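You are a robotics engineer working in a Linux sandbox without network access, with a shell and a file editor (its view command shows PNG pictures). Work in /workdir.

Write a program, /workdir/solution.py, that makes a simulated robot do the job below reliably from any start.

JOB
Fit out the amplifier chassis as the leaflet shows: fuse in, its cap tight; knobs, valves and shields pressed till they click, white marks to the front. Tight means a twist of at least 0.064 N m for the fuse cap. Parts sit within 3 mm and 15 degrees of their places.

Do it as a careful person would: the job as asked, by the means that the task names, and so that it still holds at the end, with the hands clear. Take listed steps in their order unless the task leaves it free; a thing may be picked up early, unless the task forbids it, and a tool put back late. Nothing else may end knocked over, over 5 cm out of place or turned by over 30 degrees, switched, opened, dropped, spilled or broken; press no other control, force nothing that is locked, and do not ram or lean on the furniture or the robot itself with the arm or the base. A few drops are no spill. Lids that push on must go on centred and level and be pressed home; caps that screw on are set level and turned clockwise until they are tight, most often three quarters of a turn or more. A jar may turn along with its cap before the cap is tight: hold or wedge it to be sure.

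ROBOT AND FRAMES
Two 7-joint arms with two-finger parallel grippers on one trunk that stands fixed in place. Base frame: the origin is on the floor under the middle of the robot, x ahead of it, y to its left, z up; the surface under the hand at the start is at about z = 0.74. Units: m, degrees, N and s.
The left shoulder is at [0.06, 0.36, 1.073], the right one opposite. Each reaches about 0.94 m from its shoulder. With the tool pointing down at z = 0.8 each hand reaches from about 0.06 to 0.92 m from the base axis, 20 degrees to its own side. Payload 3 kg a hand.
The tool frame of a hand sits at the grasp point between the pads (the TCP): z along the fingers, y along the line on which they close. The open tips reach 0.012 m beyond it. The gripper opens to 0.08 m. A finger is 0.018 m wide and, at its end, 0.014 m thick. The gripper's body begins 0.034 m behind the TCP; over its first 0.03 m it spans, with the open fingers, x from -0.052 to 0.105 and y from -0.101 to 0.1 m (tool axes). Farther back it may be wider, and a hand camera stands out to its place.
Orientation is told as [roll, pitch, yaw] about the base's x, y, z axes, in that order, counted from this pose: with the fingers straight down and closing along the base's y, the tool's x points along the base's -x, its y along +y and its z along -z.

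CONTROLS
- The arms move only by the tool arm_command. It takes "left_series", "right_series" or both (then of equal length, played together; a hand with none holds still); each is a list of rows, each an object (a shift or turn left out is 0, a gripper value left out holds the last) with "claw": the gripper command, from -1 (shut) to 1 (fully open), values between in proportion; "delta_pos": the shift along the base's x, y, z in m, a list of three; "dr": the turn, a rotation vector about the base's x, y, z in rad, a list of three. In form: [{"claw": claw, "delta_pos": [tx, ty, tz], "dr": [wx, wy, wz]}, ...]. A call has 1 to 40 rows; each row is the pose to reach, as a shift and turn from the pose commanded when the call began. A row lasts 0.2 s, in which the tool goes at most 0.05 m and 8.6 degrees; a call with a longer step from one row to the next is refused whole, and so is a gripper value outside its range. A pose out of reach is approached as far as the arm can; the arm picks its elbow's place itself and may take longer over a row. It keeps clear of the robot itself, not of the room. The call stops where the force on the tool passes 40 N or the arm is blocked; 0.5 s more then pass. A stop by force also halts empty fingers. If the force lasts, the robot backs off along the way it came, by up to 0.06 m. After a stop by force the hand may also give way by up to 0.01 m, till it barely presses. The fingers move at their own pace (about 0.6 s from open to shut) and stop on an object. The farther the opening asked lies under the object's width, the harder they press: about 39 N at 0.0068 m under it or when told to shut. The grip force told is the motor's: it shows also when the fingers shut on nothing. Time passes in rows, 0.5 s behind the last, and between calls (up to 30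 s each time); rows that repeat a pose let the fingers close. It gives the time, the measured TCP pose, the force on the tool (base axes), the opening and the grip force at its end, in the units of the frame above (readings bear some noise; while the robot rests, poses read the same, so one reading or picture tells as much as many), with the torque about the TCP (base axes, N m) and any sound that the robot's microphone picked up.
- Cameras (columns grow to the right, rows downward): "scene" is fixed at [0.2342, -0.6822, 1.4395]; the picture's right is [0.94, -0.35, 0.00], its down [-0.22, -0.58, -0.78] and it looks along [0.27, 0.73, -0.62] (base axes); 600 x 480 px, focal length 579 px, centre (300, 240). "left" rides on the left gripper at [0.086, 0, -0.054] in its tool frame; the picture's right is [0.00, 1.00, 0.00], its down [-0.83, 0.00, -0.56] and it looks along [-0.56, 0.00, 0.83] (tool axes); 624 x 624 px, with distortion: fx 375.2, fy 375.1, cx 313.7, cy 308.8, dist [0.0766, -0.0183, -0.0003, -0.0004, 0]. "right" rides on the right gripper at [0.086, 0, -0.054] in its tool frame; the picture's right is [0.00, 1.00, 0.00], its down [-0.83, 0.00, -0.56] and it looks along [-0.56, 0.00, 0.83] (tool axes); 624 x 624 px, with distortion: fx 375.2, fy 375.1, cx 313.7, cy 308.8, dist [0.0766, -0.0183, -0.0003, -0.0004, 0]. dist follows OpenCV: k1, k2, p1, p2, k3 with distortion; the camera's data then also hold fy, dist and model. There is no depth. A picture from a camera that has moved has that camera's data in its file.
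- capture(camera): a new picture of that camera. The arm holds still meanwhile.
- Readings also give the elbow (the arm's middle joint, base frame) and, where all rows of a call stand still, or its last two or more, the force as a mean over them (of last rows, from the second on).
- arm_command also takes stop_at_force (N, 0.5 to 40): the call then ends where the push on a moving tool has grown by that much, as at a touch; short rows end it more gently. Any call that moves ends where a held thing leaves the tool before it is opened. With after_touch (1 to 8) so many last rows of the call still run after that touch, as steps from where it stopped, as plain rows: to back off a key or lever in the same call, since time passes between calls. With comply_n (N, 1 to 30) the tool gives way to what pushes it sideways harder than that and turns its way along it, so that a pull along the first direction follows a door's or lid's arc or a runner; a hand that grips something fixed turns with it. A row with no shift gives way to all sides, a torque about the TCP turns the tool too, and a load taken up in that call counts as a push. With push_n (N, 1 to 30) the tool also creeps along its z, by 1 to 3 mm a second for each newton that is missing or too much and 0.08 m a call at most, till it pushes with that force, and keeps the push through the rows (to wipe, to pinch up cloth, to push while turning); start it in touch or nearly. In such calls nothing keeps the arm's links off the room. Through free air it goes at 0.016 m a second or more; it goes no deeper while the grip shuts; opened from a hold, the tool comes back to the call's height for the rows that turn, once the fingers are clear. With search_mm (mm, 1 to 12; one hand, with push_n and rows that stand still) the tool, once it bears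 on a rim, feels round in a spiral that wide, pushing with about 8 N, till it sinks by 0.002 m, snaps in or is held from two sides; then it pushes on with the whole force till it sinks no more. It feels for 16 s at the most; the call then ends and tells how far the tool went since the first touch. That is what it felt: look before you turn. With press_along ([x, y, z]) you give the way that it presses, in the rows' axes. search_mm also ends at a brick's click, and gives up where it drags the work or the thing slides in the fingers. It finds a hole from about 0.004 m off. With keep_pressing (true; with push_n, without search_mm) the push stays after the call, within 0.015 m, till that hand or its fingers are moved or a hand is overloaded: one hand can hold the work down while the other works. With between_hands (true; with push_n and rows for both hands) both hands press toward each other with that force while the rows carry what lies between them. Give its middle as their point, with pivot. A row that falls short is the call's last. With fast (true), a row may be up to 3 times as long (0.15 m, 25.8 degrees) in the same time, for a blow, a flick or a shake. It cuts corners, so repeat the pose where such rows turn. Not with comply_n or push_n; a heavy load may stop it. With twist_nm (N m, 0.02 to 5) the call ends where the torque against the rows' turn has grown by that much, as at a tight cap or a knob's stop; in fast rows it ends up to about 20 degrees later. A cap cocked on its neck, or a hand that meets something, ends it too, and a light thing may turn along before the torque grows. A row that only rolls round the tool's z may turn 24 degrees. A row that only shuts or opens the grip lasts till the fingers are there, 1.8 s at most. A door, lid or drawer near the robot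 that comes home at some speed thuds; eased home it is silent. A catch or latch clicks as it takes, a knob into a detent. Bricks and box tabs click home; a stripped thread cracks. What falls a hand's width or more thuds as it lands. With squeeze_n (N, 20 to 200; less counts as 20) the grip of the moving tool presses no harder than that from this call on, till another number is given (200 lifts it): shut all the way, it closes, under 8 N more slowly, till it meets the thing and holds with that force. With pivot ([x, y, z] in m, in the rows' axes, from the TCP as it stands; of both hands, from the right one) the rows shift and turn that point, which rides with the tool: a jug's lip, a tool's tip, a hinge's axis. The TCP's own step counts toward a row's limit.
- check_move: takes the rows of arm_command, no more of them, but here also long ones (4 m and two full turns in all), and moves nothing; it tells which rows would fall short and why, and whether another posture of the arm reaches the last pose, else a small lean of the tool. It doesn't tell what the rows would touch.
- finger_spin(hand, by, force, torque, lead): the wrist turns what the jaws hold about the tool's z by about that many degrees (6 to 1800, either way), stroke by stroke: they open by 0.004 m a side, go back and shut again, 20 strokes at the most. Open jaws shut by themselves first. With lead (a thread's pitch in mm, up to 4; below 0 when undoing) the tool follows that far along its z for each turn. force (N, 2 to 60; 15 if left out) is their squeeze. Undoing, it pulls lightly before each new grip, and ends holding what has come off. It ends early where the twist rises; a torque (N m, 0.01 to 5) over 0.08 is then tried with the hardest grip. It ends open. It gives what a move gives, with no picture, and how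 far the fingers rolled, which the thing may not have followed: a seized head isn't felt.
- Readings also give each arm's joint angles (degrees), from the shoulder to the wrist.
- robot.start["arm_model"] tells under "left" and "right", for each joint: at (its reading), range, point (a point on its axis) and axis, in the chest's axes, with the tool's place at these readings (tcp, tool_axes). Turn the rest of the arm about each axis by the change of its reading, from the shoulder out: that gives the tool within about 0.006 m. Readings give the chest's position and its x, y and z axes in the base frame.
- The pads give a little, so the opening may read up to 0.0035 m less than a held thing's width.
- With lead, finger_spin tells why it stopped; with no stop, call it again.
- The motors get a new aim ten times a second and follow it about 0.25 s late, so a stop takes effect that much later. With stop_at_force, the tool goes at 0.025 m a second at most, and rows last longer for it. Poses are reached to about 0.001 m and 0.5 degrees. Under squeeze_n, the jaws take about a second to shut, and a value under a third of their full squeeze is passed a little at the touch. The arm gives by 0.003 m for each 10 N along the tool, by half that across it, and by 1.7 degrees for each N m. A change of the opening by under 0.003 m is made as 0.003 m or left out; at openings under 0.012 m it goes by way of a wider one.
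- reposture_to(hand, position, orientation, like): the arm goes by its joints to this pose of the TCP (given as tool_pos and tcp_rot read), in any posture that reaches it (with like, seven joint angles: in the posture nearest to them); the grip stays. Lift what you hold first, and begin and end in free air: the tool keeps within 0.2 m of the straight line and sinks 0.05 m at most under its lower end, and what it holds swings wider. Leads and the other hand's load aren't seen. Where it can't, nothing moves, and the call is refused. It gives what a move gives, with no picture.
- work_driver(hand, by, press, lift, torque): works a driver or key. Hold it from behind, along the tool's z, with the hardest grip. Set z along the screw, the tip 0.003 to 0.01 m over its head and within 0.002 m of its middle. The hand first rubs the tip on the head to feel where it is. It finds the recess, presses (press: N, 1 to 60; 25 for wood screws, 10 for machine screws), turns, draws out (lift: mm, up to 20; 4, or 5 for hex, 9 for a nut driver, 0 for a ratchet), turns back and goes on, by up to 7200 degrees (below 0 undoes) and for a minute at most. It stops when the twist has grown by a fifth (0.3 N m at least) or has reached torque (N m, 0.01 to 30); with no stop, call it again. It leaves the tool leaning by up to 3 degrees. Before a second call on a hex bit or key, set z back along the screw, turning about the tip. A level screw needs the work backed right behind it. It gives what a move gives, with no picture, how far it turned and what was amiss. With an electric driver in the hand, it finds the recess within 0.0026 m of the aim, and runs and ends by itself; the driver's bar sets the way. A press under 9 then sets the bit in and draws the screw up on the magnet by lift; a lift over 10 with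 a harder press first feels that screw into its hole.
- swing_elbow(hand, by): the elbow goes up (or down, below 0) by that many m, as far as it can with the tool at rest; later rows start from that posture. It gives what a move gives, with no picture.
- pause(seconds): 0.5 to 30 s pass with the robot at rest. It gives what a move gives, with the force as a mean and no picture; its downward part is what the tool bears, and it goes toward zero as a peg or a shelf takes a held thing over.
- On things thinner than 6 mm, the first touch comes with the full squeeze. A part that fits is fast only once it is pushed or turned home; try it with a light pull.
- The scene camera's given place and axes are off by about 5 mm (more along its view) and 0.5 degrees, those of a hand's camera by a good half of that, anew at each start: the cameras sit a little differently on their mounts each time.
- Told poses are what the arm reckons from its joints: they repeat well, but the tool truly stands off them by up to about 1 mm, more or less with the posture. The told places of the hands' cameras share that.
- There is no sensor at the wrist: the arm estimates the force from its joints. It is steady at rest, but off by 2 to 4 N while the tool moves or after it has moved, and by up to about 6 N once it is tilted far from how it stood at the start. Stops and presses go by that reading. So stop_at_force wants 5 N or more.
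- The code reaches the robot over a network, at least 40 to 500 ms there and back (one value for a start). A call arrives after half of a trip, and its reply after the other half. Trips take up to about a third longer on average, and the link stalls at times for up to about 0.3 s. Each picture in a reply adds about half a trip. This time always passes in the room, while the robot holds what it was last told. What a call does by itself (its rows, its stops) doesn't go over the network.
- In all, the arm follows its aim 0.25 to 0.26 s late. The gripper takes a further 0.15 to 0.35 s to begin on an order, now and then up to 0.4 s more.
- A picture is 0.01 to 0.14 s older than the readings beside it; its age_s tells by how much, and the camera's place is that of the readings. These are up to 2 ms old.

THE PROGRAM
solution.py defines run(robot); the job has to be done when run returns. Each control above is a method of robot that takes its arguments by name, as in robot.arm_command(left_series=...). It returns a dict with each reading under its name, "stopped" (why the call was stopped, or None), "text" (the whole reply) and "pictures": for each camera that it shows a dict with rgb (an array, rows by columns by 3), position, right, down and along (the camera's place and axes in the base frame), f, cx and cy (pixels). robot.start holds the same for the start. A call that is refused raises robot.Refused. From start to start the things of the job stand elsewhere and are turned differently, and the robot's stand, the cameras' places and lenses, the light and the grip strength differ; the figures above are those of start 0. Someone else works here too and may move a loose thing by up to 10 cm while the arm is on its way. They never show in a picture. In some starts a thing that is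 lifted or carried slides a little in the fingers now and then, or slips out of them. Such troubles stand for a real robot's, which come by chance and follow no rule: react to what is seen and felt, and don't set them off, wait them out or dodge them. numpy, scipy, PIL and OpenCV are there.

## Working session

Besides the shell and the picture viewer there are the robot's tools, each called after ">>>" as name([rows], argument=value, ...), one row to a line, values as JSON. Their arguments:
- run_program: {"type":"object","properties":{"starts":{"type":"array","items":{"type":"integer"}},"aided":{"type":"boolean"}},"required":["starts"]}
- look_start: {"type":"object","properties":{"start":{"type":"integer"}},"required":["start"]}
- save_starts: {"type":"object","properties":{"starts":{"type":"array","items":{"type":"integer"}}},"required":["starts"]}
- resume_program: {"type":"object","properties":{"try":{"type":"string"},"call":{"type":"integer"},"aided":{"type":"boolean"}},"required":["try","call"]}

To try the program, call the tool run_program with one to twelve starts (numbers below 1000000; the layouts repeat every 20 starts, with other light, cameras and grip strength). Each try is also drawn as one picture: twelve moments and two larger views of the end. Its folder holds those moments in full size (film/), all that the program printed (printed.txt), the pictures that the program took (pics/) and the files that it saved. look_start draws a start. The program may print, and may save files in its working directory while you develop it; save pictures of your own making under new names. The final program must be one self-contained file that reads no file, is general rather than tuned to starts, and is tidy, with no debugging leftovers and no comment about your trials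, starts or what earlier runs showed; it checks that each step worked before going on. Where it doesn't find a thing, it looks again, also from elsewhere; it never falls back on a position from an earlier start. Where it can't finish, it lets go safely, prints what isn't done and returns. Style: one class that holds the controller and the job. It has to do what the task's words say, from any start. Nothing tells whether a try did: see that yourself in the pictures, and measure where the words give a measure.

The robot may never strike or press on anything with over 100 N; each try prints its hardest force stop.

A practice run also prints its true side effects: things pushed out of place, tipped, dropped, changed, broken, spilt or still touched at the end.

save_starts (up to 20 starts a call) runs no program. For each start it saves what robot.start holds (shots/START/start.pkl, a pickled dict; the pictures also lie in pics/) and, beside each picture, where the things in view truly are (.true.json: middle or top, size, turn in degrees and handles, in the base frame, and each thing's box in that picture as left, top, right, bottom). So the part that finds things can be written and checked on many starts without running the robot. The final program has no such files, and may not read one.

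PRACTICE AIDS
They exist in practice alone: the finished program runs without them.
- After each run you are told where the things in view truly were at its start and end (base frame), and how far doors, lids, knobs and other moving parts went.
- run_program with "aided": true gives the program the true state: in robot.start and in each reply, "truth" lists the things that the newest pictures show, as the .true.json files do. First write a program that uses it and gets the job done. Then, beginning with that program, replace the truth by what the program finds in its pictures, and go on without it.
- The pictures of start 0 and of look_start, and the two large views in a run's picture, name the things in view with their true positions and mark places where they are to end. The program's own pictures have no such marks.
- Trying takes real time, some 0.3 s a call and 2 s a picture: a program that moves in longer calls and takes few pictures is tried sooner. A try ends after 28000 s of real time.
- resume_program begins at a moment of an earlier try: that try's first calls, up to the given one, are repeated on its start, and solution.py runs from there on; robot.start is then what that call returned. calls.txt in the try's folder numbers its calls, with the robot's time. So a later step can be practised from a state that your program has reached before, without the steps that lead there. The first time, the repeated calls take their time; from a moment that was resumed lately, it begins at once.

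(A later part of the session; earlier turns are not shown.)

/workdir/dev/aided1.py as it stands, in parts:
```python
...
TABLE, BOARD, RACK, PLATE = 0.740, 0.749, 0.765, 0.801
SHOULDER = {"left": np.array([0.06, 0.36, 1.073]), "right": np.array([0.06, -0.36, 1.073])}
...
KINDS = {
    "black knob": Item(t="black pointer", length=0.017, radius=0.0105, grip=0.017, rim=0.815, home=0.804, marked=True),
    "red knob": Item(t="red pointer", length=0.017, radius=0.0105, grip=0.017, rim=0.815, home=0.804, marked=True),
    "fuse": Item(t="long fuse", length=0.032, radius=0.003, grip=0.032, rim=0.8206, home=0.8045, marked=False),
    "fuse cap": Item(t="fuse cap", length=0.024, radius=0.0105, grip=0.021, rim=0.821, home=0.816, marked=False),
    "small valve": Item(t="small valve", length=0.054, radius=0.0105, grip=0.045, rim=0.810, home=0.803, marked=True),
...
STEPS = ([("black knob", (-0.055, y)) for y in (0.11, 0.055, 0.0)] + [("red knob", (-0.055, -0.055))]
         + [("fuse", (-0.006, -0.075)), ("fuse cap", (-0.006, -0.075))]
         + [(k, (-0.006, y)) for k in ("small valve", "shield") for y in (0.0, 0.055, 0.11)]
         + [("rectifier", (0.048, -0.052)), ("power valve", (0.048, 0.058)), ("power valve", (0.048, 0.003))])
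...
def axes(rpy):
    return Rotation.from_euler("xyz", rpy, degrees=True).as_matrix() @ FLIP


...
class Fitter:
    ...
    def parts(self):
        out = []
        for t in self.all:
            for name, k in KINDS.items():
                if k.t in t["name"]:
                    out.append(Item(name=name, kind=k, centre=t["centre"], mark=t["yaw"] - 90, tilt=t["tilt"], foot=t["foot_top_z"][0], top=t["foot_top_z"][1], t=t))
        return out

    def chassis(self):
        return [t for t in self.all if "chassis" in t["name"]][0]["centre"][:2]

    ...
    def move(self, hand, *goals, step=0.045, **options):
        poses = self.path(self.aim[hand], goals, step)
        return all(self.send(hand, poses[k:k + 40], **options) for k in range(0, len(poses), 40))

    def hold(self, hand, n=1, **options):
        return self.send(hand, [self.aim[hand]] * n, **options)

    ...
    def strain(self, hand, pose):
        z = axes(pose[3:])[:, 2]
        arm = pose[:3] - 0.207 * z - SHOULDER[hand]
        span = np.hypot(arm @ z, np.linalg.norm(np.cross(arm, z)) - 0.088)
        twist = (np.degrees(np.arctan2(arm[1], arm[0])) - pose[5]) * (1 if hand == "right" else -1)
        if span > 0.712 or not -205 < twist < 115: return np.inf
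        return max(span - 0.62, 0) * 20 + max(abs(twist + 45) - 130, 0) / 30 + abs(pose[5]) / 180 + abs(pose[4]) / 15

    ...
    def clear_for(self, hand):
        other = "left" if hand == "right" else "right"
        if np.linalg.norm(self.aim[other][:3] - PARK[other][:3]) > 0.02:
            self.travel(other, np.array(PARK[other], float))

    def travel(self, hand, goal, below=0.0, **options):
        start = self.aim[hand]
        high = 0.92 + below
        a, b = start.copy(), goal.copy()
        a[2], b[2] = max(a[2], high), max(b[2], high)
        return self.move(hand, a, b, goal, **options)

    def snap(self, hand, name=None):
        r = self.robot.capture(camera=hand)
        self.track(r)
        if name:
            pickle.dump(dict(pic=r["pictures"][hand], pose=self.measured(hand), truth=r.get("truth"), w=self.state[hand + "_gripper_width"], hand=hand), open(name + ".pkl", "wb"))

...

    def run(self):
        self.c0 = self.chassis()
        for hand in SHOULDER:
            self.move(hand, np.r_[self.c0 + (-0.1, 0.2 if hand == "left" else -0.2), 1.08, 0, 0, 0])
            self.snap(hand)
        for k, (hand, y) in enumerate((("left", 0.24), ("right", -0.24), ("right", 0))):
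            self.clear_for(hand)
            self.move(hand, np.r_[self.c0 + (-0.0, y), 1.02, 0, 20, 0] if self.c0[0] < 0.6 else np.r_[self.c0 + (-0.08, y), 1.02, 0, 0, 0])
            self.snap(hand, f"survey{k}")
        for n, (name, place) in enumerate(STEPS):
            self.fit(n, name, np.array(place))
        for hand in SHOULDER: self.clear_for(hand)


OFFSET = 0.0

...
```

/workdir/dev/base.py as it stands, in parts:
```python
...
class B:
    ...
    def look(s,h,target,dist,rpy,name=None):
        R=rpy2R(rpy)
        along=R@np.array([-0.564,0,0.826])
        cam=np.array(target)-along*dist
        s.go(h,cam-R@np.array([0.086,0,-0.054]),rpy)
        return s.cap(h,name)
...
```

View /tmp/a.png

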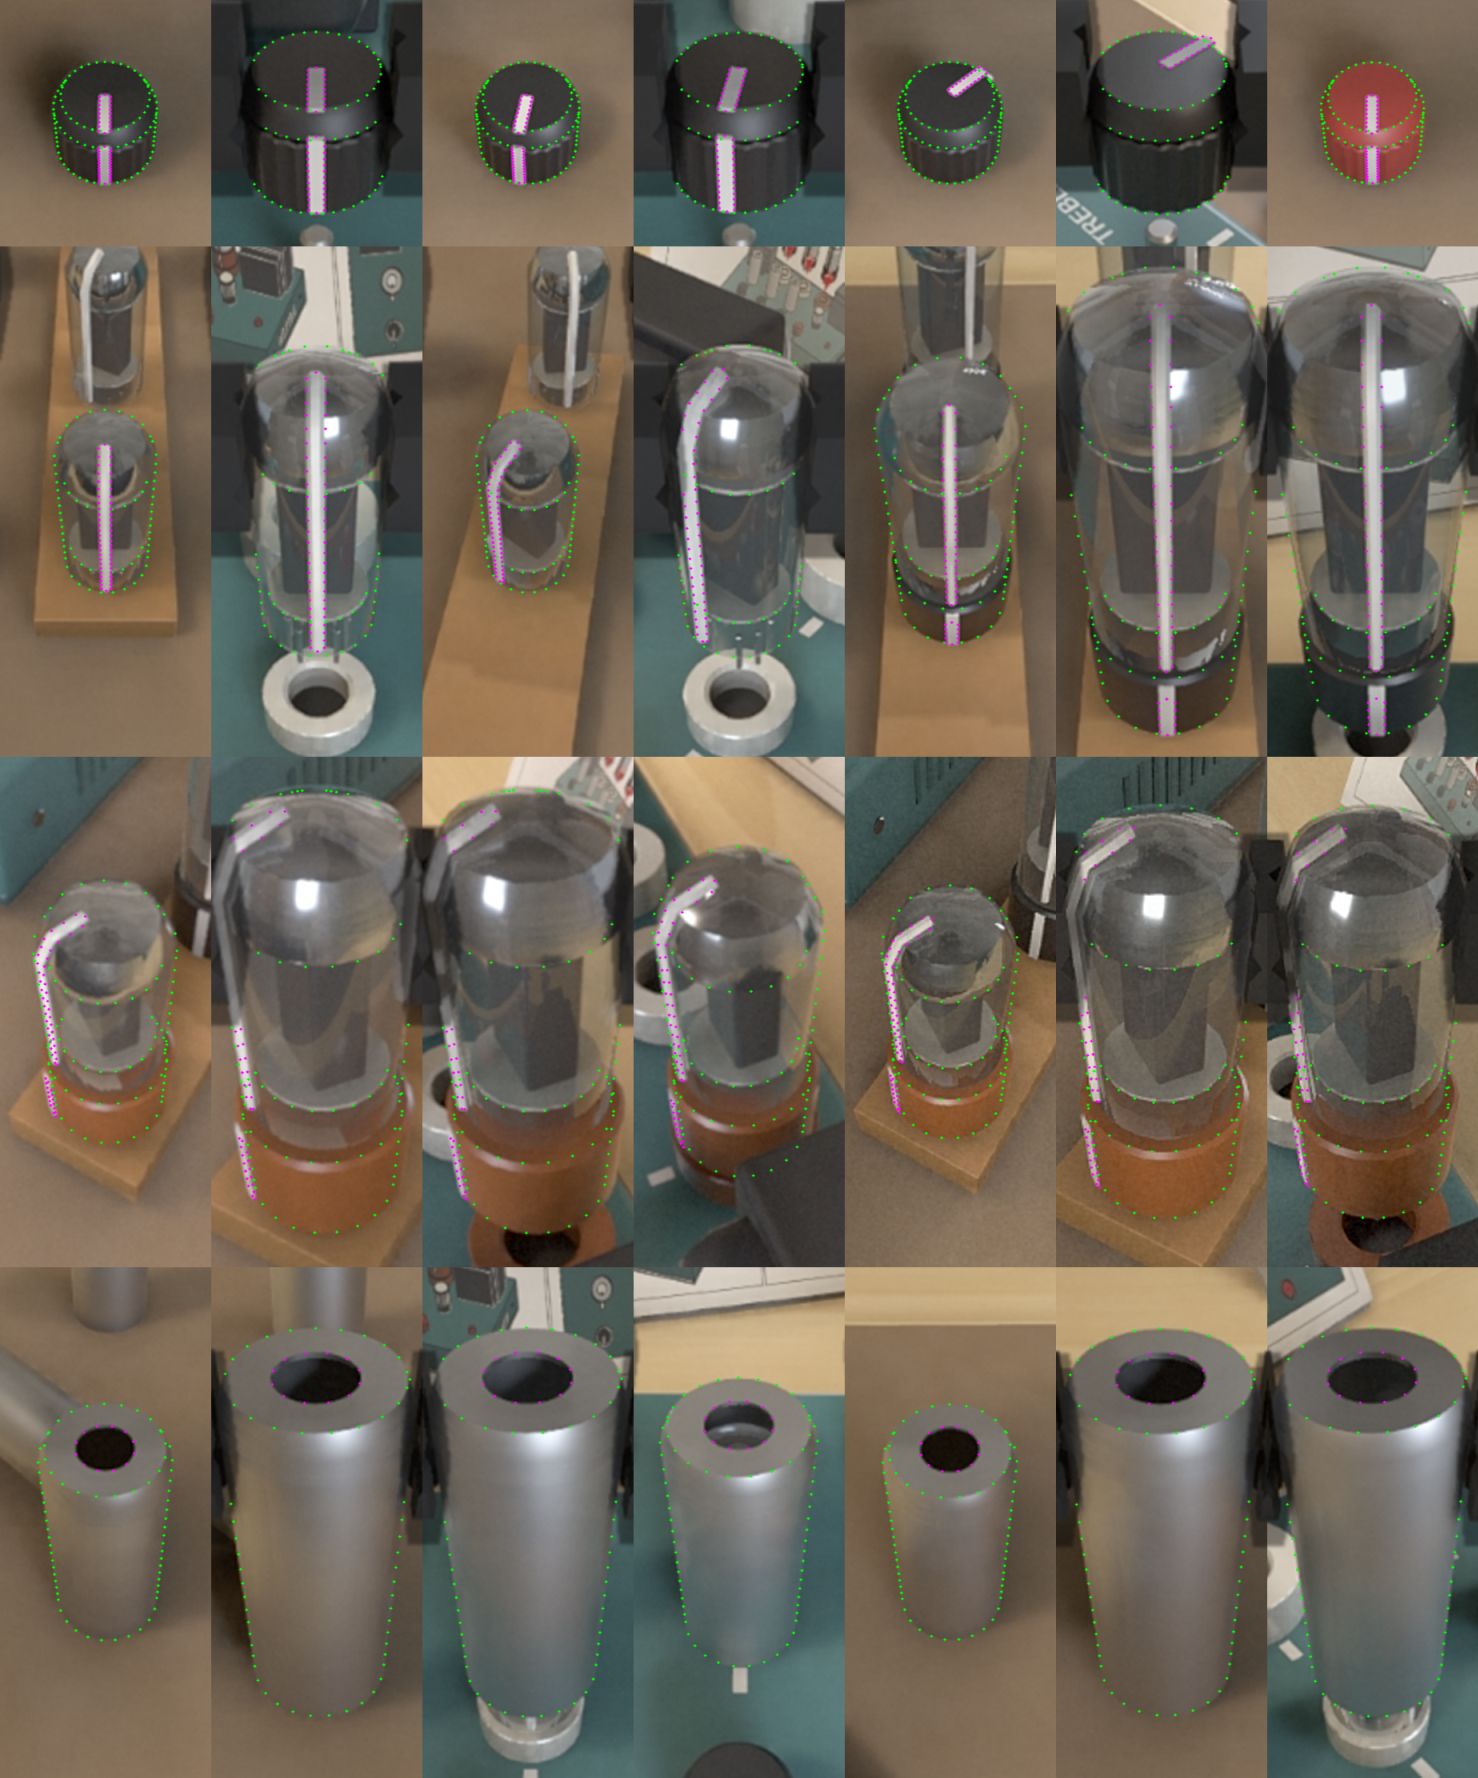

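```bash
cd /workdir && python3 - <<'EOF'
s=open('dev/aided1.py').read()
a=s.index('    def run(self):'); b=s.index('OFFSET = 0.0')
s=s[:a]+'''    def look(self, hand, target, height, rpy, name):
        R = axes(rpy)
        sight = R @ np.array([-0.33, 0, 0.944])
        eye = np.r_[target, BOARD] + sight * height / sight[2]
        self.clear_for(hand)
        pose = np.r_[eye - R @ (0.086, 0, -0.054), rpy]
        while self.strain(hand, pose) == np.inf:
            pose[:2] += 0.01 * (SHOULDER[hand] - pose[:3])[:2] / np.linalg.norm((SHOULDER[hand] - pose[:3])[:2])
        self.travel(hand, pose, opening=0.08)
        self.snap(hand, name)

    def survey(self, tag):
        for hand, ys in (("left", (0.33, 0.18, 0.03)), ("right", (-0.03, -0.18, -0.33))):
            for k, y in enumerate(ys):
                self.look(hand, self.c0 + (-0.06, y), 0.30, (0, 5, 0), f"{tag}{hand[0]}{k}")

    def run(self):
        self.c0 = self.chassis()
        self.survey("A")
        for hand, s in (("left", -1), ("right", 1)):
            for k, (yaw, h) in enumerate(((80, 0.23), (-30, 0.23))):
                self.look(hand, self.c0 + (-0.03, 0.02 - s * 0.02), h, (0, -5, s * yaw), f"C{hand[0]}{k}")
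        rng = np.random.default_rng(int(self.aim["left"][0] * 1e4))
        for n in sorted(rng.choice([0, 3, 4, 5, 6, 9, 12, 13], 5, replace=False)):
            name, place = STEPS[n]; k = KINDS[name]
            free = [p for p in self.parts() if p.name == name and p.foot < 0.79 and p.tilt < 10]
            if not free: continue
            part = free[rng.integers(len(free))]
            plan = self.plan(part, self.chassis() + place)
            if not plan: continue
            hand, take, put = plan
            self.travel(hand, take + (0, 0, 0.05, 0, 0, 0), opening=2 * k.radius + 0.012)
            self.move(hand, take, step=0.02)
            self.hold(hand, opening=0.0)
            high = take.copy(); high[2] = (0.875 if n in (4, 5, 12, 13) else 0.835) + k.grip
            over = put.copy(); over[2] = high[2]
            u = rng.uniform(0.15, 1)
            self.move(hand, high, high + u * (over - high))
            self.hold(hand, 8, opening=0.08)
            print("DROP", name, round(u, 2), [l for l in self.state["text"].split("\\n") if "heard" in l])
        self.survey("B")
        for p in self.parts(): print("END", p.name, np.round(p.centre - np.r_[self.c0, 0], 3), p.tilt, p.foot)
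        print(" " * 1900)


'''+s[b:]
open('solution.py','w').write(s)
EOF
```

```text
(no output)
```

>>> run_program(starts=[120,126,129,133,136,137,138,139], aided=true)

```text
start 120: the program ran to its end; ended at 124 s after 64 calls; force stops 0; side effects: none; picture: runs/013_start120/film.png
truly, at the start (base frame, m): long fuse middle [0.465, -0.235, 0.765], turned -90.0 degrees; black pointer knob middle [0.45, 0.16, 0.757], turned -90.0 degrees; black pointer knob middle [0.45, -0.01, 0.757], turned -55.0 degrees; black pointer knob middle [0.45, 0.103, 0.757], turned -120.0 degrees; red pointer knob middle [0.45, 0.046, 0.757], turned -80.0 degrees; small valve middle [0.46, 0.295, 0.779], turned -90.0 degrees; valve shield middle [0.442, 0.386, 0.764], turned 11.0 degrees; small valve middle [0.52, 0.295, 0.779], turned -120.0 degrees; valve shield middle [0.52, 0.37, 0.779], turned -90.0 degrees; small valve middle [0.58, 0.295, 0.779], turned -75.0 degrees; valve shield middle [0.58, 0.37, 0.779], turned -90.0 degrees; power valve middle [0.605, -0.158, 0.8], turned -70.0 degrees; power valve middle [0.535, -0.158, 0.8], turned -90.0 degrees; rectifier valve middle [0.465, -0.158, 0.792], turned -125.0 degrees; fuse cap middle [0.527, -0.306, 0.75], turned 178.0 degrees; amplifier chassis middle [0.59, 0.07, 0.806], turned -90.0 degrees
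truly, at the end (base frame, m): long fuse middle [0.511, -0.144, 0.778], turned -105.0 degrees; black pointer knob middle [0.45, 0.16, 0.757], turned -90.0 degrees; black pointer knob middle [0.45, -0.01, 0.757], turned -55.0 degrees; black pointer knob middle [0.45, 0.103, 0.757], turned -120.0 degrees; red pointer knob middle [0.45, 0.046, 0.757], turned -80.0 degrees; small valve middle [0.46, 0.295, 0.779], turned -90.0 degrees; valve shield middle [0.445, 0.377, 0.764], turned -73.0 degrees; small valve middle [0.52, 0.295, 0.779], turned -120.0 degrees; valve shield middle [0.553, 0.123, 0.815], turned 152.0 degrees; small valve middle [0.58, 0.295, 0.779], turned -75.0 degrees; valve shield middle [0.58, 0.37, 0.779], turned -90.0 degrees; power valve middle [0.589, 0.066, 0.825], turned -166.0 degrees; power valve middle [0.535, -0.158, 0.8], turned -90.0 degrees; rectifier valve middle [0.5, -0.121, 0.79], turned -117.0 degrees; fuse cap middle [0.527, -0.306, 0.75], turned 178.0 degrees; amplifier chassis middle [0.59, 0.07, 0.806], turned -90.0 degrees
 0 0.749
END black knob [-0.14  -0.08   0.757] 0 0.749
END black knob [-0.14   0.033  0.757] 0 0.749
END red knob [-0.14  -0.024  0.757] 0 0.749
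END small valve [-0.13   0.225  0.779] 0 0.752
END shield [-0.145  0.307  0.764] 90 0.743
END small valve [-0.07   0.225  0.779] 0 0.752
END shield [-0.037  0.053  0.815] 90 0.794
END small valve [-0.01   0.225  0.779] 0 0.752
END shield [-0.01   0.3    0.779] 0 0.749
END power valve [-0.001 -0.004  0.825] 90 0.805
END power valve [-0.055 -0.228  0.8  ] 0 0.751
END rectifier [-0.09  -0.191  0.79 ] 0 0.749
END fuse cap [-0.063 -0.376  0.75 ] 88 0.736

start 126: the program ran to its end; ended at 114 s after 64 calls; force stops 0; side effects: none; picture: runs/013_start126/film.png
truly, at the start (base frame, m): long fuse middle [0.465, -0.285, 0.765], turned -90.0 degrees; black pointer knob middle [0.45, 0.11, 0.757], turned -90.0 degrees; black pointer knob middle [0.465, -0.053, 0.757], turned 55.0 degrees; black pointer knob middle [0.45, 0.053, 0.757], turned -120.0 degrees; red pointer knob middle [0.45, -0.004, 0.757], turned -80.0 degrees; small valve middle [0.46, 0.245, 0.779], turned -90.0 degrees; valve shield middle [0.46, 0.32, 0.779], turned -90.0 degrees; small valve middle [0.52, 0.245, 0.779], turned -120.0 degrees; valve shield middle [0.52, 0.32, 0.779], turned -90.0 degrees; small valve middle [0.58, 0.245, 0.779], turned -75.0 degrees; valve shield middle [0.601, 0.325, 0.764], turned 27.0 degrees; power valve middle [0.605, -0.208, 0.8], turned -70.0 degrees; power valve middle [0.535, -0.208, 0.8], turned -90.0 degrees; rectifier valve middle [0.465, -0.208, 0.792], turned -125.0 degrees; fuse cap middle [0.579, -0.355, 0.75], turned 15.0 degrees; amplifier chassis middle [0.59, 0.02, 0.806], turned -90.0 degrees
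truly, at the end (base frame, m): long fuse middle [0.516, -0.197, 0.778], turned -106.0 degrees; black pointer knob middle [0.45, 0.11, 0.757], turned -90.0 degrees; black pointer knob middle [0.465, -0.053, 0.757], turned 55.0 degrees; black pointer knob middle [0.45, 0.053, 0.757], turned -120.0 degrees; red pointer knob middle [0.45, -0.004, 0.757], turned -80.0 degrees; small valve middle [0.46, 0.245, 0.779], turned -90.0 degrees; valve shield middle [0.557, 0.083, 0.815], turned -168.0 degrees; small valve middle [0.52, 0.245, 0.779], turned -120.0 degrees; valve shield middle [0.52, 0.32, 0.779], turned -90.0 degrees; small valve middle [0.58, 0.245, 0.779], turned -75.0 degrees; valve shield middle [0.608, 0.321, 0.764], turned -31.0 degrees; power valve middle [0.578, -0.011, 0.816], turned -137.0 degrees; power valve middle [0.535, -0.208, 0.8], turned -90.0 degrees; rectifier valve middle [0.5, -0.171, 0.79], turned -117.0 degrees; fuse cap middle [0.579, -0.355, 0.75], turned 15.0 degrees; address label middle [0.563, 0.69, 0.815], turned -90.0 degrees
57] 0 0.749
END black knob [-0.125 -0.073  0.757] 0 0.749
END black knob [-0.14   0.033  0.757] 0 0.749
END red knob [-0.14  -0.024  0.757] 0 0.749
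END small valve [-0.13   0.225  0.779] 0 0.752
END shield [-0.033  0.063  0.815] 90 0.797
END small valve [-0.07   0.225  0.779] 0 0.752
END shield [-0.07   0.3    0.779] 0 0.749
END small valve [-0.01   0.225  0.779] 0 0.752
END shield [0.018 0.301 0.764] 90 0.743
END power valve [-0.012 -0.031  0.816] 91 0.793
END power valve [-0.055 -0.228  0.8  ] 0 0.751
END rectifier [-0.09  -0.191  0.79 ] 0 0.749
END fuse cap [-0.011 -0.375  0.75 ] 88 0.736

start 129: the program ran to its end; ended at 128 s after 70 calls; force stops 0; side effects: none; picture: runs/013_start129/film.png
truly, at the start (base frame, m): long fuse middle [0.615, -0.335, 0.765], turned -90.0 degrees; black pointer knob middle [0.6, 0.06, 0.757], turned -90.0 degrees; black pointer knob middle [0.585, -0.109, 0.757], turned 43.0 degrees; black pointer knob middle [0.6, 0.003, 0.757], turned -120.0 degrees; red pointer knob middle [0.585, -0.063, 0.757], turned -26.0 degrees; small valve middle [0.61, 0.195, 0.779], turned -90.0 degrees; valve shield middle [0.592, 0.273, 0.764], turned 37.0 degrees; small valve middle [0.67, 0.195, 0.779], turned -120.0 degrees; valve shield middle [0.67, 0.27, 0.779], turned -90.0 degrees; small valve middle [0.73, 0.195, 0.779], turned -75.0 degrees; valve shield middle [0.73, 0.27, 0.779], turned -90.0 degrees; power valve middle [0.755, -0.258, 0.8], turned -70.0 degrees; power valve middle [0.685, -0.258, 0.8], turned -90.0 degrees; rectifier valve middle [0.615, -0.258, 0.792], turned -125.0 degrees; fuse cap middle [0.592, -0.37, 0.761], turned 80.0 degrees; amplifier chassis middle [0.74, -0.03, 0.806], turned -90.0 degrees
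truly, at the end (base frame, m): long fuse middle [0.665, -0.248, 0.778], turned -106.0 degrees; black pointer knob middle [0.6, 0.06, 0.757], turned -90.0 degrees; black pointer knob middle [0.585, -0.109, 0.757], turned 43.0 degrees; black pointer knob middle [0.6, 0.003, 0.757], turned -120.0 degrees; red pointer knob middle [0.585, -0.063, 0.757], turned -26.0 degrees; small valve middle [0.61, 0.195, 0.779], turned -90.0 degrees; valve shield middle [0.6, 0.267, 0.764], turned -44.0 degrees; small valve middle [0.67, 0.195, 0.779], turned -120.0 degrees; valve shield middle [0.711, 0.229, 0.769], turned -31.0 degrees; small valve middle [0.73, 0.195, 0.779], turned -75.0 degrees; valve shield middle [0.817, 0.257, 0.764], turned 139.0 degrees; power valve middle [0.76, -0.211, 0.798], turned -73.0 degrees; power valve middle [0.685, -0.258, 0.8], turned -90.0 degrees; rectifier valve middle [0.702, -0.019, 0.816], turned -162.0 degrees; fuse cap middle [0.723, -0.126, 0.813], turned 42.0 degrees; amplifier chassis middle [0.74, -0.03, 0.806], turned -90.0 degrees
7] 0 0.749
END black knob [-0.155 -0.079  0.757] 0 0.749
END black knob [-0.14   0.033  0.757] 0 0.749
END red knob [-0.155 -0.033  0.757] 0 0.749
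END small valve [-0.13   0.225  0.779] 0 0.752
END shield [-0.14   0.297  0.764] 90 0.743
END small valve [-0.07   0.225  0.779] 0 0.752
END shield [0.077 0.287 0.764] 90 0.744
END small valve [-0.01   0.225  0.779] 0 0.752
END shield [-0.029  0.259  0.769] 102 0.744
END power valve [ 0.02  -0.181  0.798] 0 0.749
END power valve [-0.055 -0.228  0.8  ] 0 0.751
END rectifier [-0.038  0.011  0.816] 93 0.792
END fuse cap [-0.017 -0.096  0.813] 0 0.801

start 133: the program ran to its end; ended at 142 s after 68 calls; force stops 0; side effects: none; picture: runs/013_start133/film.png
truly, at the start (base frame, m): long fuse middle [0.515, -0.185, 0.765], turned -90.0 degrees; black pointer knob middle [0.5, 0.21, 0.757], turned -90.0 degrees; black pointer knob middle [0.5, 0.04, 0.757], turned -55.0 degrees; black pointer knob middle [0.5, 0.153, 0.757], turned -120.0 degrees; red pointer knob middle [0.5, 0.096, 0.757], turned -80.0 degrees; small valve middle [0.51, 0.345, 0.779], turned -90.0 degrees; valve shield middle [0.51, 0.42, 0.779], turned -90.0 degrees; small valve middle [0.57, 0.345, 0.779], turned -120.0 degrees; valve shield middle [0.57, 0.42, 0.779], turned -90.0 degrees; small valve middle [0.63, 0.345, 0.779], turned -75.0 degrees; valve shield middle [0.63, 0.42, 0.779], turned -90.0 degrees; power valve middle [0.655, -0.108, 0.8], turned -70.0 degrees; power valve middle [0.585, -0.108, 0.8], turned -90.0 degrees; rectifier valve middle [0.515, -0.108, 0.792], turned -125.0 degrees; fuse cap middle [0.478, -0.002, 0.761], turned 157.0 degrees; amplifier chassis middle [0.64, 0.12, 0.806], turned -90.0 degrees
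truly, at the end (base frame, m): long fuse middle [0.562, -0.094, 0.778], turned -106.0 degrees; black pointer knob middle [0.5, 0.21, 0.757], turned -90.0 degrees; black pointer knob middle [0.5, 0.04, 0.757], turned -55.0 degrees; black pointer knob middle [0.5, 0.153, 0.757], turned -120.0 degrees; red pointer knob middle [0.5, 0.096, 0.757], turned -80.0 degrees; small valve middle [0.51, 0.345, 0.779], turned -90.0 degrees; valve shield middle [0.536, 0.358, 0.789], turned -90.0 degrees; small valve middle [0.57, 0.345, 0.779], turned -120.0 degrees; valve shield middle [0.57, 0.42, 0.779], turned -90.0 degrees; small valve middle [0.63, 0.345, 0.779], turned -75.0 degrees; valve shield middle [0.63, 0.42, 0.779], turned -90.0 degrees; power valve middle [0.66, -0.062, 0.798], turned -73.0 degrees; power valve middle [0.585, -0.108, 0.8], turned -90.0 degrees; rectifier valve middle [0.626, 0.095, 0.816], turned 76.0 degrees; fuse cap middle [0.551, -0.065, 0.761], turned 153.0 degrees; amplifier chassis middle [0.64, 0.12, 0.806], turned -90.0 degrees
57] 0 0.749
END black knob [-0.14  -0.08   0.757] 0 0.749
END black knob [-0.14   0.033  0.757] 0 0.749
END red knob [-0.14  -0.024  0.757] 0 0.749
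END small valve [-0.13   0.225  0.779] 0 0.752
END shield [-0.104  0.238  0.789] 0 0.759
END small valve [-0.07   0.225  0.779] 0 0.752
END shield [-0.07   0.3    0.779] 0 0.749
END small valve [-0.01   0.225  0.779] 0 0.752
END shield [-0.01   0.3    0.779] 0 0.749
END power valve [ 0.02  -0.182  0.798] 0 0.749
END power valve [-0.055 -0.228  0.8  ] 0 0.751
END rectifier [-0.014 -0.025  0.816] 93 0.794
END fuse cap [-0.089 -0.185  0.761] 0 0.749

start 136: the program ran to its end; ended at 111 s after 64 calls; force stops 0; side effects: none; picture: runs/013_start136/film.png
truly, at the start (base frame, m): black pointer knob middle [0.35, 0.01, 0.757], turned -90.0 degrees; black pointer knob middle [0.35, -0.16, 0.757], turned -55.0 degrees; black pointer knob middle [0.35, -0.047, 0.757], turned -120.0 degrees; red pointer knob middle [0.364, -0.12, 0.757], turned -96.0 degrees; small valve middle [0.36, 0.145, 0.779], turned -90.0 degrees; valve shield middle [0.364, 0.234, 0.764], turned -40.0 degrees; small valve middle [0.42, 0.145, 0.779], turned -120.0 degrees; valve shield middle [0.42, 0.22, 0.779], turned -90.0 degrees; small valve middle [0.48, 0.145, 0.779], turned -75.0 degrees; valve shield middle [0.48, 0.22, 0.779], turned -90.0 degrees; power valve middle [0.505, -0.308, 0.8], turned -70.0 degrees; power valve middle [0.435, -0.308, 0.8], turned -90.0 degrees; rectifier valve middle [0.365, -0.308, 0.792], turned -125.0 degrees; fuse cap middle [0.278, -0.301, 0.75], turned -95.0 degrees; leaflet middle [0.812, -0.105, 0.873], turned -88.0 degrees; amplifier chassis middle [0.49, -0.08, 0.806], turned -90.0 degrees
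truly, at the end (base frame, m): long fuse middle [0.407, -0.245, 0.752], turned -164.0 degrees; black pointer knob middle [0.35, 0.01, 0.757], turned -90.0 degrees; black pointer knob middle [0.344, -0.153, 0.757], turned -59.0 degrees; black pointer knob middle [0.35, -0.047, 0.757], turned -120.0 degrees; red pointer knob middle [0.364, -0.12, 0.757], turned -96.0 degrees; small valve middle [0.36, 0.145, 0.779], turned -90.0 degrees; valve shield middle [0.369, 0.238, 0.764], turned 42.0 degrees; small valve middle [0.42, 0.145, 0.779], turned -120.0 degrees; valve shield middle [0.456, -0.024, 0.816], turned 179.0 degrees; small valve middle [0.48, 0.145, 0.779], turned -75.0 degrees; valve shield middle [0.48, 0.22, 0.779], turned -90.0 degrees; power valve middle [0.507, -0.071, 0.82], turned 172.0 degrees; power valve middle [0.435, -0.308, 0.8], turned -90.0 degrees; rectifier valve middle [0.347, -0.203, 0.764], turned -25.0 degrees; fuse cap middle [0.278, -0.301, 0.75], turned -95.0 degrees; address label middle [0.463, 0.59, 0.815], turned -90.0 degrees
  0.757] 0 0.749
END black knob [-0.14   0.033  0.757] 0 0.749
END red knob [-0.126 -0.04   0.757] 0 0.749
END small valve [-0.13   0.225  0.779] 0 0.752
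END shield [-0.121  0.318  0.764] 90 0.744
END small valve [-0.07   0.225  0.779] 0 0.752
END shield [-0.034  0.056  0.816] 90 0.795
END small valve [-0.01   0.225  0.779] 0 0.752
END shield [-0.01   0.3    0.779] 0 0.749
END power valve [0.017 0.009 0.82 ] 95 0.792
END power valve [-0.055 -0.228  0.8  ] 0 0.751
END rectifier [-0.143 -0.123  0.764] 93 0.74
END fuse cap [-0.212 -0.221  0.75 ] 90 0.736
END fuse [-0.083 -0.165  0.752] 90 0.748

start 137: the program ran to its end; ended at 149 s after 68 calls; force stops 0; side effects: none; picture: runs/013_start137/film.png
truly, at the start (base frame, m): long fuse middle [0.515, -0.235, 0.765], turned -90.0 degrees; black pointer knob middle [0.481, 0.163, 0.757], turned -92.0 degrees; black pointer knob middle [0.5, -0.01, 0.757], turned -55.0 degrees; black pointer knob middle [0.493, 0.114, 0.757], turned -164.0 degrees; red pointer knob middle [0.5, 0.046, 0.757], turned -80.0 degrees; small valve middle [0.51, 0.295, 0.779], turned -90.0 degrees; valve shield middle [0.51, 0.37, 0.779], turned -90.0 degrees; small valve middle [0.57, 0.295, 0.779], turned -120.0 degrees; valve shield middle [0.567, 0.388, 0.764], turned 113.0 degrees; small valve middle [0.63, 0.295, 0.779], turned -75.0 degrees; valve shield middle [0.63, 0.37, 0.779], turned -90.0 degrees; power valve middle [0.655, -0.158, 0.8], turned -70.0 degrees; power valve middle [0.585, -0.158, 0.8], turned -90.0 degrees; rectifier valve middle [0.515, -0.158, 0.792], turned -125.0 degrees; fuse cap middle [0.649, -0.271, 0.761], turned -166.0 degrees; amplifier chassis middle [0.64, 0.07, 0.806], turned -90.0 degrees
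truly, at the end (base frame, m): long fuse middle [0.562, -0.144, 0.778], turned -106.0 degrees; black pointer knob middle [0.481, 0.163, 0.757], turned -92.0 degrees; black pointer knob middle [0.5, -0.01, 0.757], turned -55.0 degrees; black pointer knob middle [0.493, 0.114, 0.757], turned -164.0 degrees; red pointer knob middle [0.5, 0.046, 0.757], turned -80.0 degrees; small valve middle [0.51, 0.295, 0.779], turned -90.0 degrees; valve shield middle [0.536, 0.308, 0.789], turned -90.0 degrees; small valve middle [0.57, 0.295, 0.779], turned -120.0 degrees; valve shield middle [0.57, 0.394, 0.764], turned 62.0 degrees; small valve middle [0.63, 0.295, 0.779], turned -75.0 degrees; valve shield middle [0.63, 0.37, 0.779], turned -90.0 degrees; power valve middle [0.661, -0.112, 0.798], turned -73.0 degrees; power valve middle [0.585, -0.158, 0.8], turned -90.0 degrees; rectifier valve middle [0.633, 0.043, 0.816], turned -93.0 degrees; fuse cap middle [0.646, -0.074, 0.813], turned -147.0 degrees; amplifier chassis middle [0.64, 0.07, 0.806], turned -90.0 degrees
 0 0.749
END black knob [-0.14  -0.08   0.757] 0 0.749
END black knob [-0.147  0.044  0.757] 0 0.749
END red knob [-0.14  -0.024  0.757] 0 0.749
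END small valve [-0.13   0.225  0.779] 0 0.752
END shield [-0.104  0.238  0.789] 0 0.759
END small valve [-0.07   0.225  0.779] 0 0.752
END shield [-0.07   0.324  0.764] 90 0.744
END small valve [-0.01   0.225  0.779] 0 0.752
END shield [-0.01   0.3    0.779] 0 0.749
END power valve [ 0.021 -0.182  0.798] 0 0.749
END power valve [-0.055 -0.228  0.8  ] 0 0.751
END rectifier [-0.007 -0.027  0.816] 93 0.792
END fuse cap [ 0.006 -0.144  0.813] 180 0.801

start 138: the program ran to its end; ended at 136 s after 70 calls; force stops 0; side effects: none; picture: runs/013_start138/film.png
truly, at the start (base frame, m): long fuse middle [0.465, -0.285, 0.765], turned -90.0 degrees; black pointer knob middle [0.468, 0.104, 0.757], turned 159.0 degrees; black pointer knob middle [0.469, -0.065, 0.757], turned -44.0 degrees; black pointer knob middle [0.468, 0.054, 0.757], turned 166.0 degrees; red pointer knob middle [0.45, -0.004, 0.757], turned -80.0 degrees; small valve middle [0.46, 0.245, 0.779], turned -90.0 degrees; valve shield middle [0.46, 0.32, 0.779], turned -90.0 degrees; small valve middle [0.52, 0.245, 0.779], turned -120.0 degrees; valve shield middle [0.52, 0.32, 0.779], turned -90.0 degrees; small valve middle [0.58, 0.245, 0.779], turned -75.0 degrees; valve shield middle [0.58, 0.32, 0.779], turned -90.0 degrees; power valve middle [0.605, -0.208, 0.8], turned -70.0 degrees; power valve middle [0.535, -0.208, 0.8], turned -90.0 degrees; rectifier valve middle [0.465, -0.208, 0.792], turned -125.0 degrees; fuse cap middle [0.622, -0.299, 0.761], turned 92.0 degrees; amplifier chassis middle [0.59, 0.02, 0.806], turned -90.0 degrees
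truly, at the end (base frame, m): long fuse middle [0.512, -0.195, 0.778], turned -106.0 degrees; black pointer knob middle [0.468, 0.104, 0.757], turned 159.0 degrees; black pointer knob middle [0.469, -0.065, 0.757], turned -44.0 degrees; black pointer knob middle [0.468, 0.054, 0.757], turned 166.0 degrees; red pointer knob middle [0.45, -0.004, 0.757], turned -80.0 degrees; small valve middle [0.46, 0.245, 0.779], turned -90.0 degrees; valve shield middle [0.486, 0.258, 0.789], turned -90.0 degrees; small valve middle [0.52, 0.245, 0.779], turned -120.0 degrees; valve shield middle [0.52, 0.32, 0.779], turned -90.0 degrees; small valve middle [0.58, 0.245, 0.779], turned -75.0 degrees; valve shield middle [0.58, 0.32, 0.779], turned -90.0 degrees; power valve middle [0.67, -0.184, 0.764], turned 84.0 degrees; power valve middle [0.535, -0.208, 0.8], turned -90.0 degrees; rectifier valve middle [0.573, -0.004, 0.816], turned -139.0 degrees; fuse cap middle [0.591, -0.167, 0.761], turned -99.0 degrees; amplifier chassis middle [0.59, 0.02, 0.806], turned -90.0 degrees
 0 0.749
END black knob [-0.121 -0.085  0.757] 0 0.749
END black knob [-0.122  0.034  0.757] 0 0.749
END red knob [-0.14  -0.024  0.757] 0 0.749
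END small valve [-0.13   0.225  0.779] 0 0.752
END shield [-0.104  0.238  0.789] 0 0.759
END small valve [-0.07   0.225  0.779] 0 0.752
END shield [-0.07   0.3    0.779] 0 0.749
END small valve [-0.01   0.225  0.779] 0 0.752
END shield [-0.01   0.3    0.779] 0 0.749
END power valve [ 0.08  -0.204  0.764] 91 0.741
END power valve [-0.055 -0.228  0.8  ] 0 0.751
END rectifier [-0.017 -0.024  0.816] 93 0.791
END fuse cap [ 0.001 -0.187  0.761] 180 0.749

start 139: the program ran to its end; ended at 150 s after 68 calls; force stops 0; side effects: none; picture: runs/013_start139/film.png
truly, at the start (base frame, m): black pointer knob middle [0.5, 0.21, 0.757], turned -90.0 degrees; black pointer knob middle [0.5, 0.04, 0.757], turned -55.0 degrees; black pointer knob middle [0.5, 0.153, 0.757], turned -120.0 degrees; red pointer knob middle [0.5, 0.096, 0.757], turned -80.0 degrees; small valve middle [0.51, 0.345, 0.779], turned -90.0 degrees; valve shield middle [0.51, 0.42, 0.779], turned -90.0 degrees; small valve middle [0.57, 0.345, 0.779], turned -120.0 degrees; valve shield middle [0.57, 0.42, 0.779], turned -90.0 degrees; small valve middle [0.63, 0.345, 0.779], turned -75.0 degrees; valve shield middle [0.63, 0.42, 0.779], turned -90.0 degrees; power valve middle [0.655, -0.108, 0.8], turned -70.0 degrees; power valve middle [0.585, -0.108, 0.8], turned -90.0 degrees; rectifier valve middle [0.515, -0.108, 0.792], turned -125.0 degrees; fuse cap middle [0.46, 0.09, 0.761], turned 47.0 degrees; amplifier chassis middle [0.64, 0.12, 0.806], turned -90.0 degrees; brown parts board middle [0.6, 0.12, 0.752], turned -90.0 degrees
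truly, at the end (base frame, m): long fuse middle [0.561, -0.094, 0.778], turned -106.0 degrees; black pointer knob middle [0.5, 0.21, 0.757], turned -90.0 degrees; black pointer knob middle [0.5, 0.04, 0.757], turned -55.0 degrees; black pointer knob middle [0.5, 0.153, 0.757], turned -120.0 degrees; red pointer knob middle [0.5, 0.096, 0.757], turned -80.0 degrees; small valve middle [0.51, 0.345, 0.779], turned -90.0 degrees; valve shield middle [0.536, 0.358, 0.789], turned -90.0 degrees; small valve middle [0.57, 0.345, 0.779], turned -120.0 degrees; valve shield middle [0.57, 0.42, 0.779], turned -90.0 degrees; small valve middle [0.63, 0.345, 0.779], turned -75.0 degrees; valve shield middle [0.63, 0.42, 0.779], turned -90.0 degrees; power valve middle [0.66, -0.063, 0.798], turned -73.0 degrees; power valve middle [0.585, -0.108, 0.8], turned -90.0 degrees; rectifier valve middle [0.606, 0.087, 0.816], turned -99.0 degrees; fuse cap middle [0.598, 0.047, 0.811], turned 60.0 degrees; amplifier chassis middle [0.64, 0.12, 0.806], turned -90.0 degrees
  0.757] 0 0.749
END black knob [-0.14   0.033  0.757] 0 0.749
END red knob [-0.14  -0.024  0.757] 0 0.749
END small valve [-0.13   0.225  0.779] 0 0.752
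END shield [-0.104  0.238  0.789] 0 0.759
END small valve [-0.07   0.225  0.779] 0 0.752
END shield [-0.07   0.3    0.779] 0 0.749
END small valve [-0.01   0.225  0.779] 0 0.752
END shield [-0.01   0.3    0.779] 0 0.749
END power valve [ 0.02  -0.183  0.798] 0 0.749
END power valve [-0.055 -0.228  0.8  ] 0 0.751
END rectifier [-0.034 -0.033  0.816] 93 0.798
END fuse cap [-0.042 -0.073  0.811] 90 0.798
END fuse [-0.079 -0.214  0.778] 0 0.762
```

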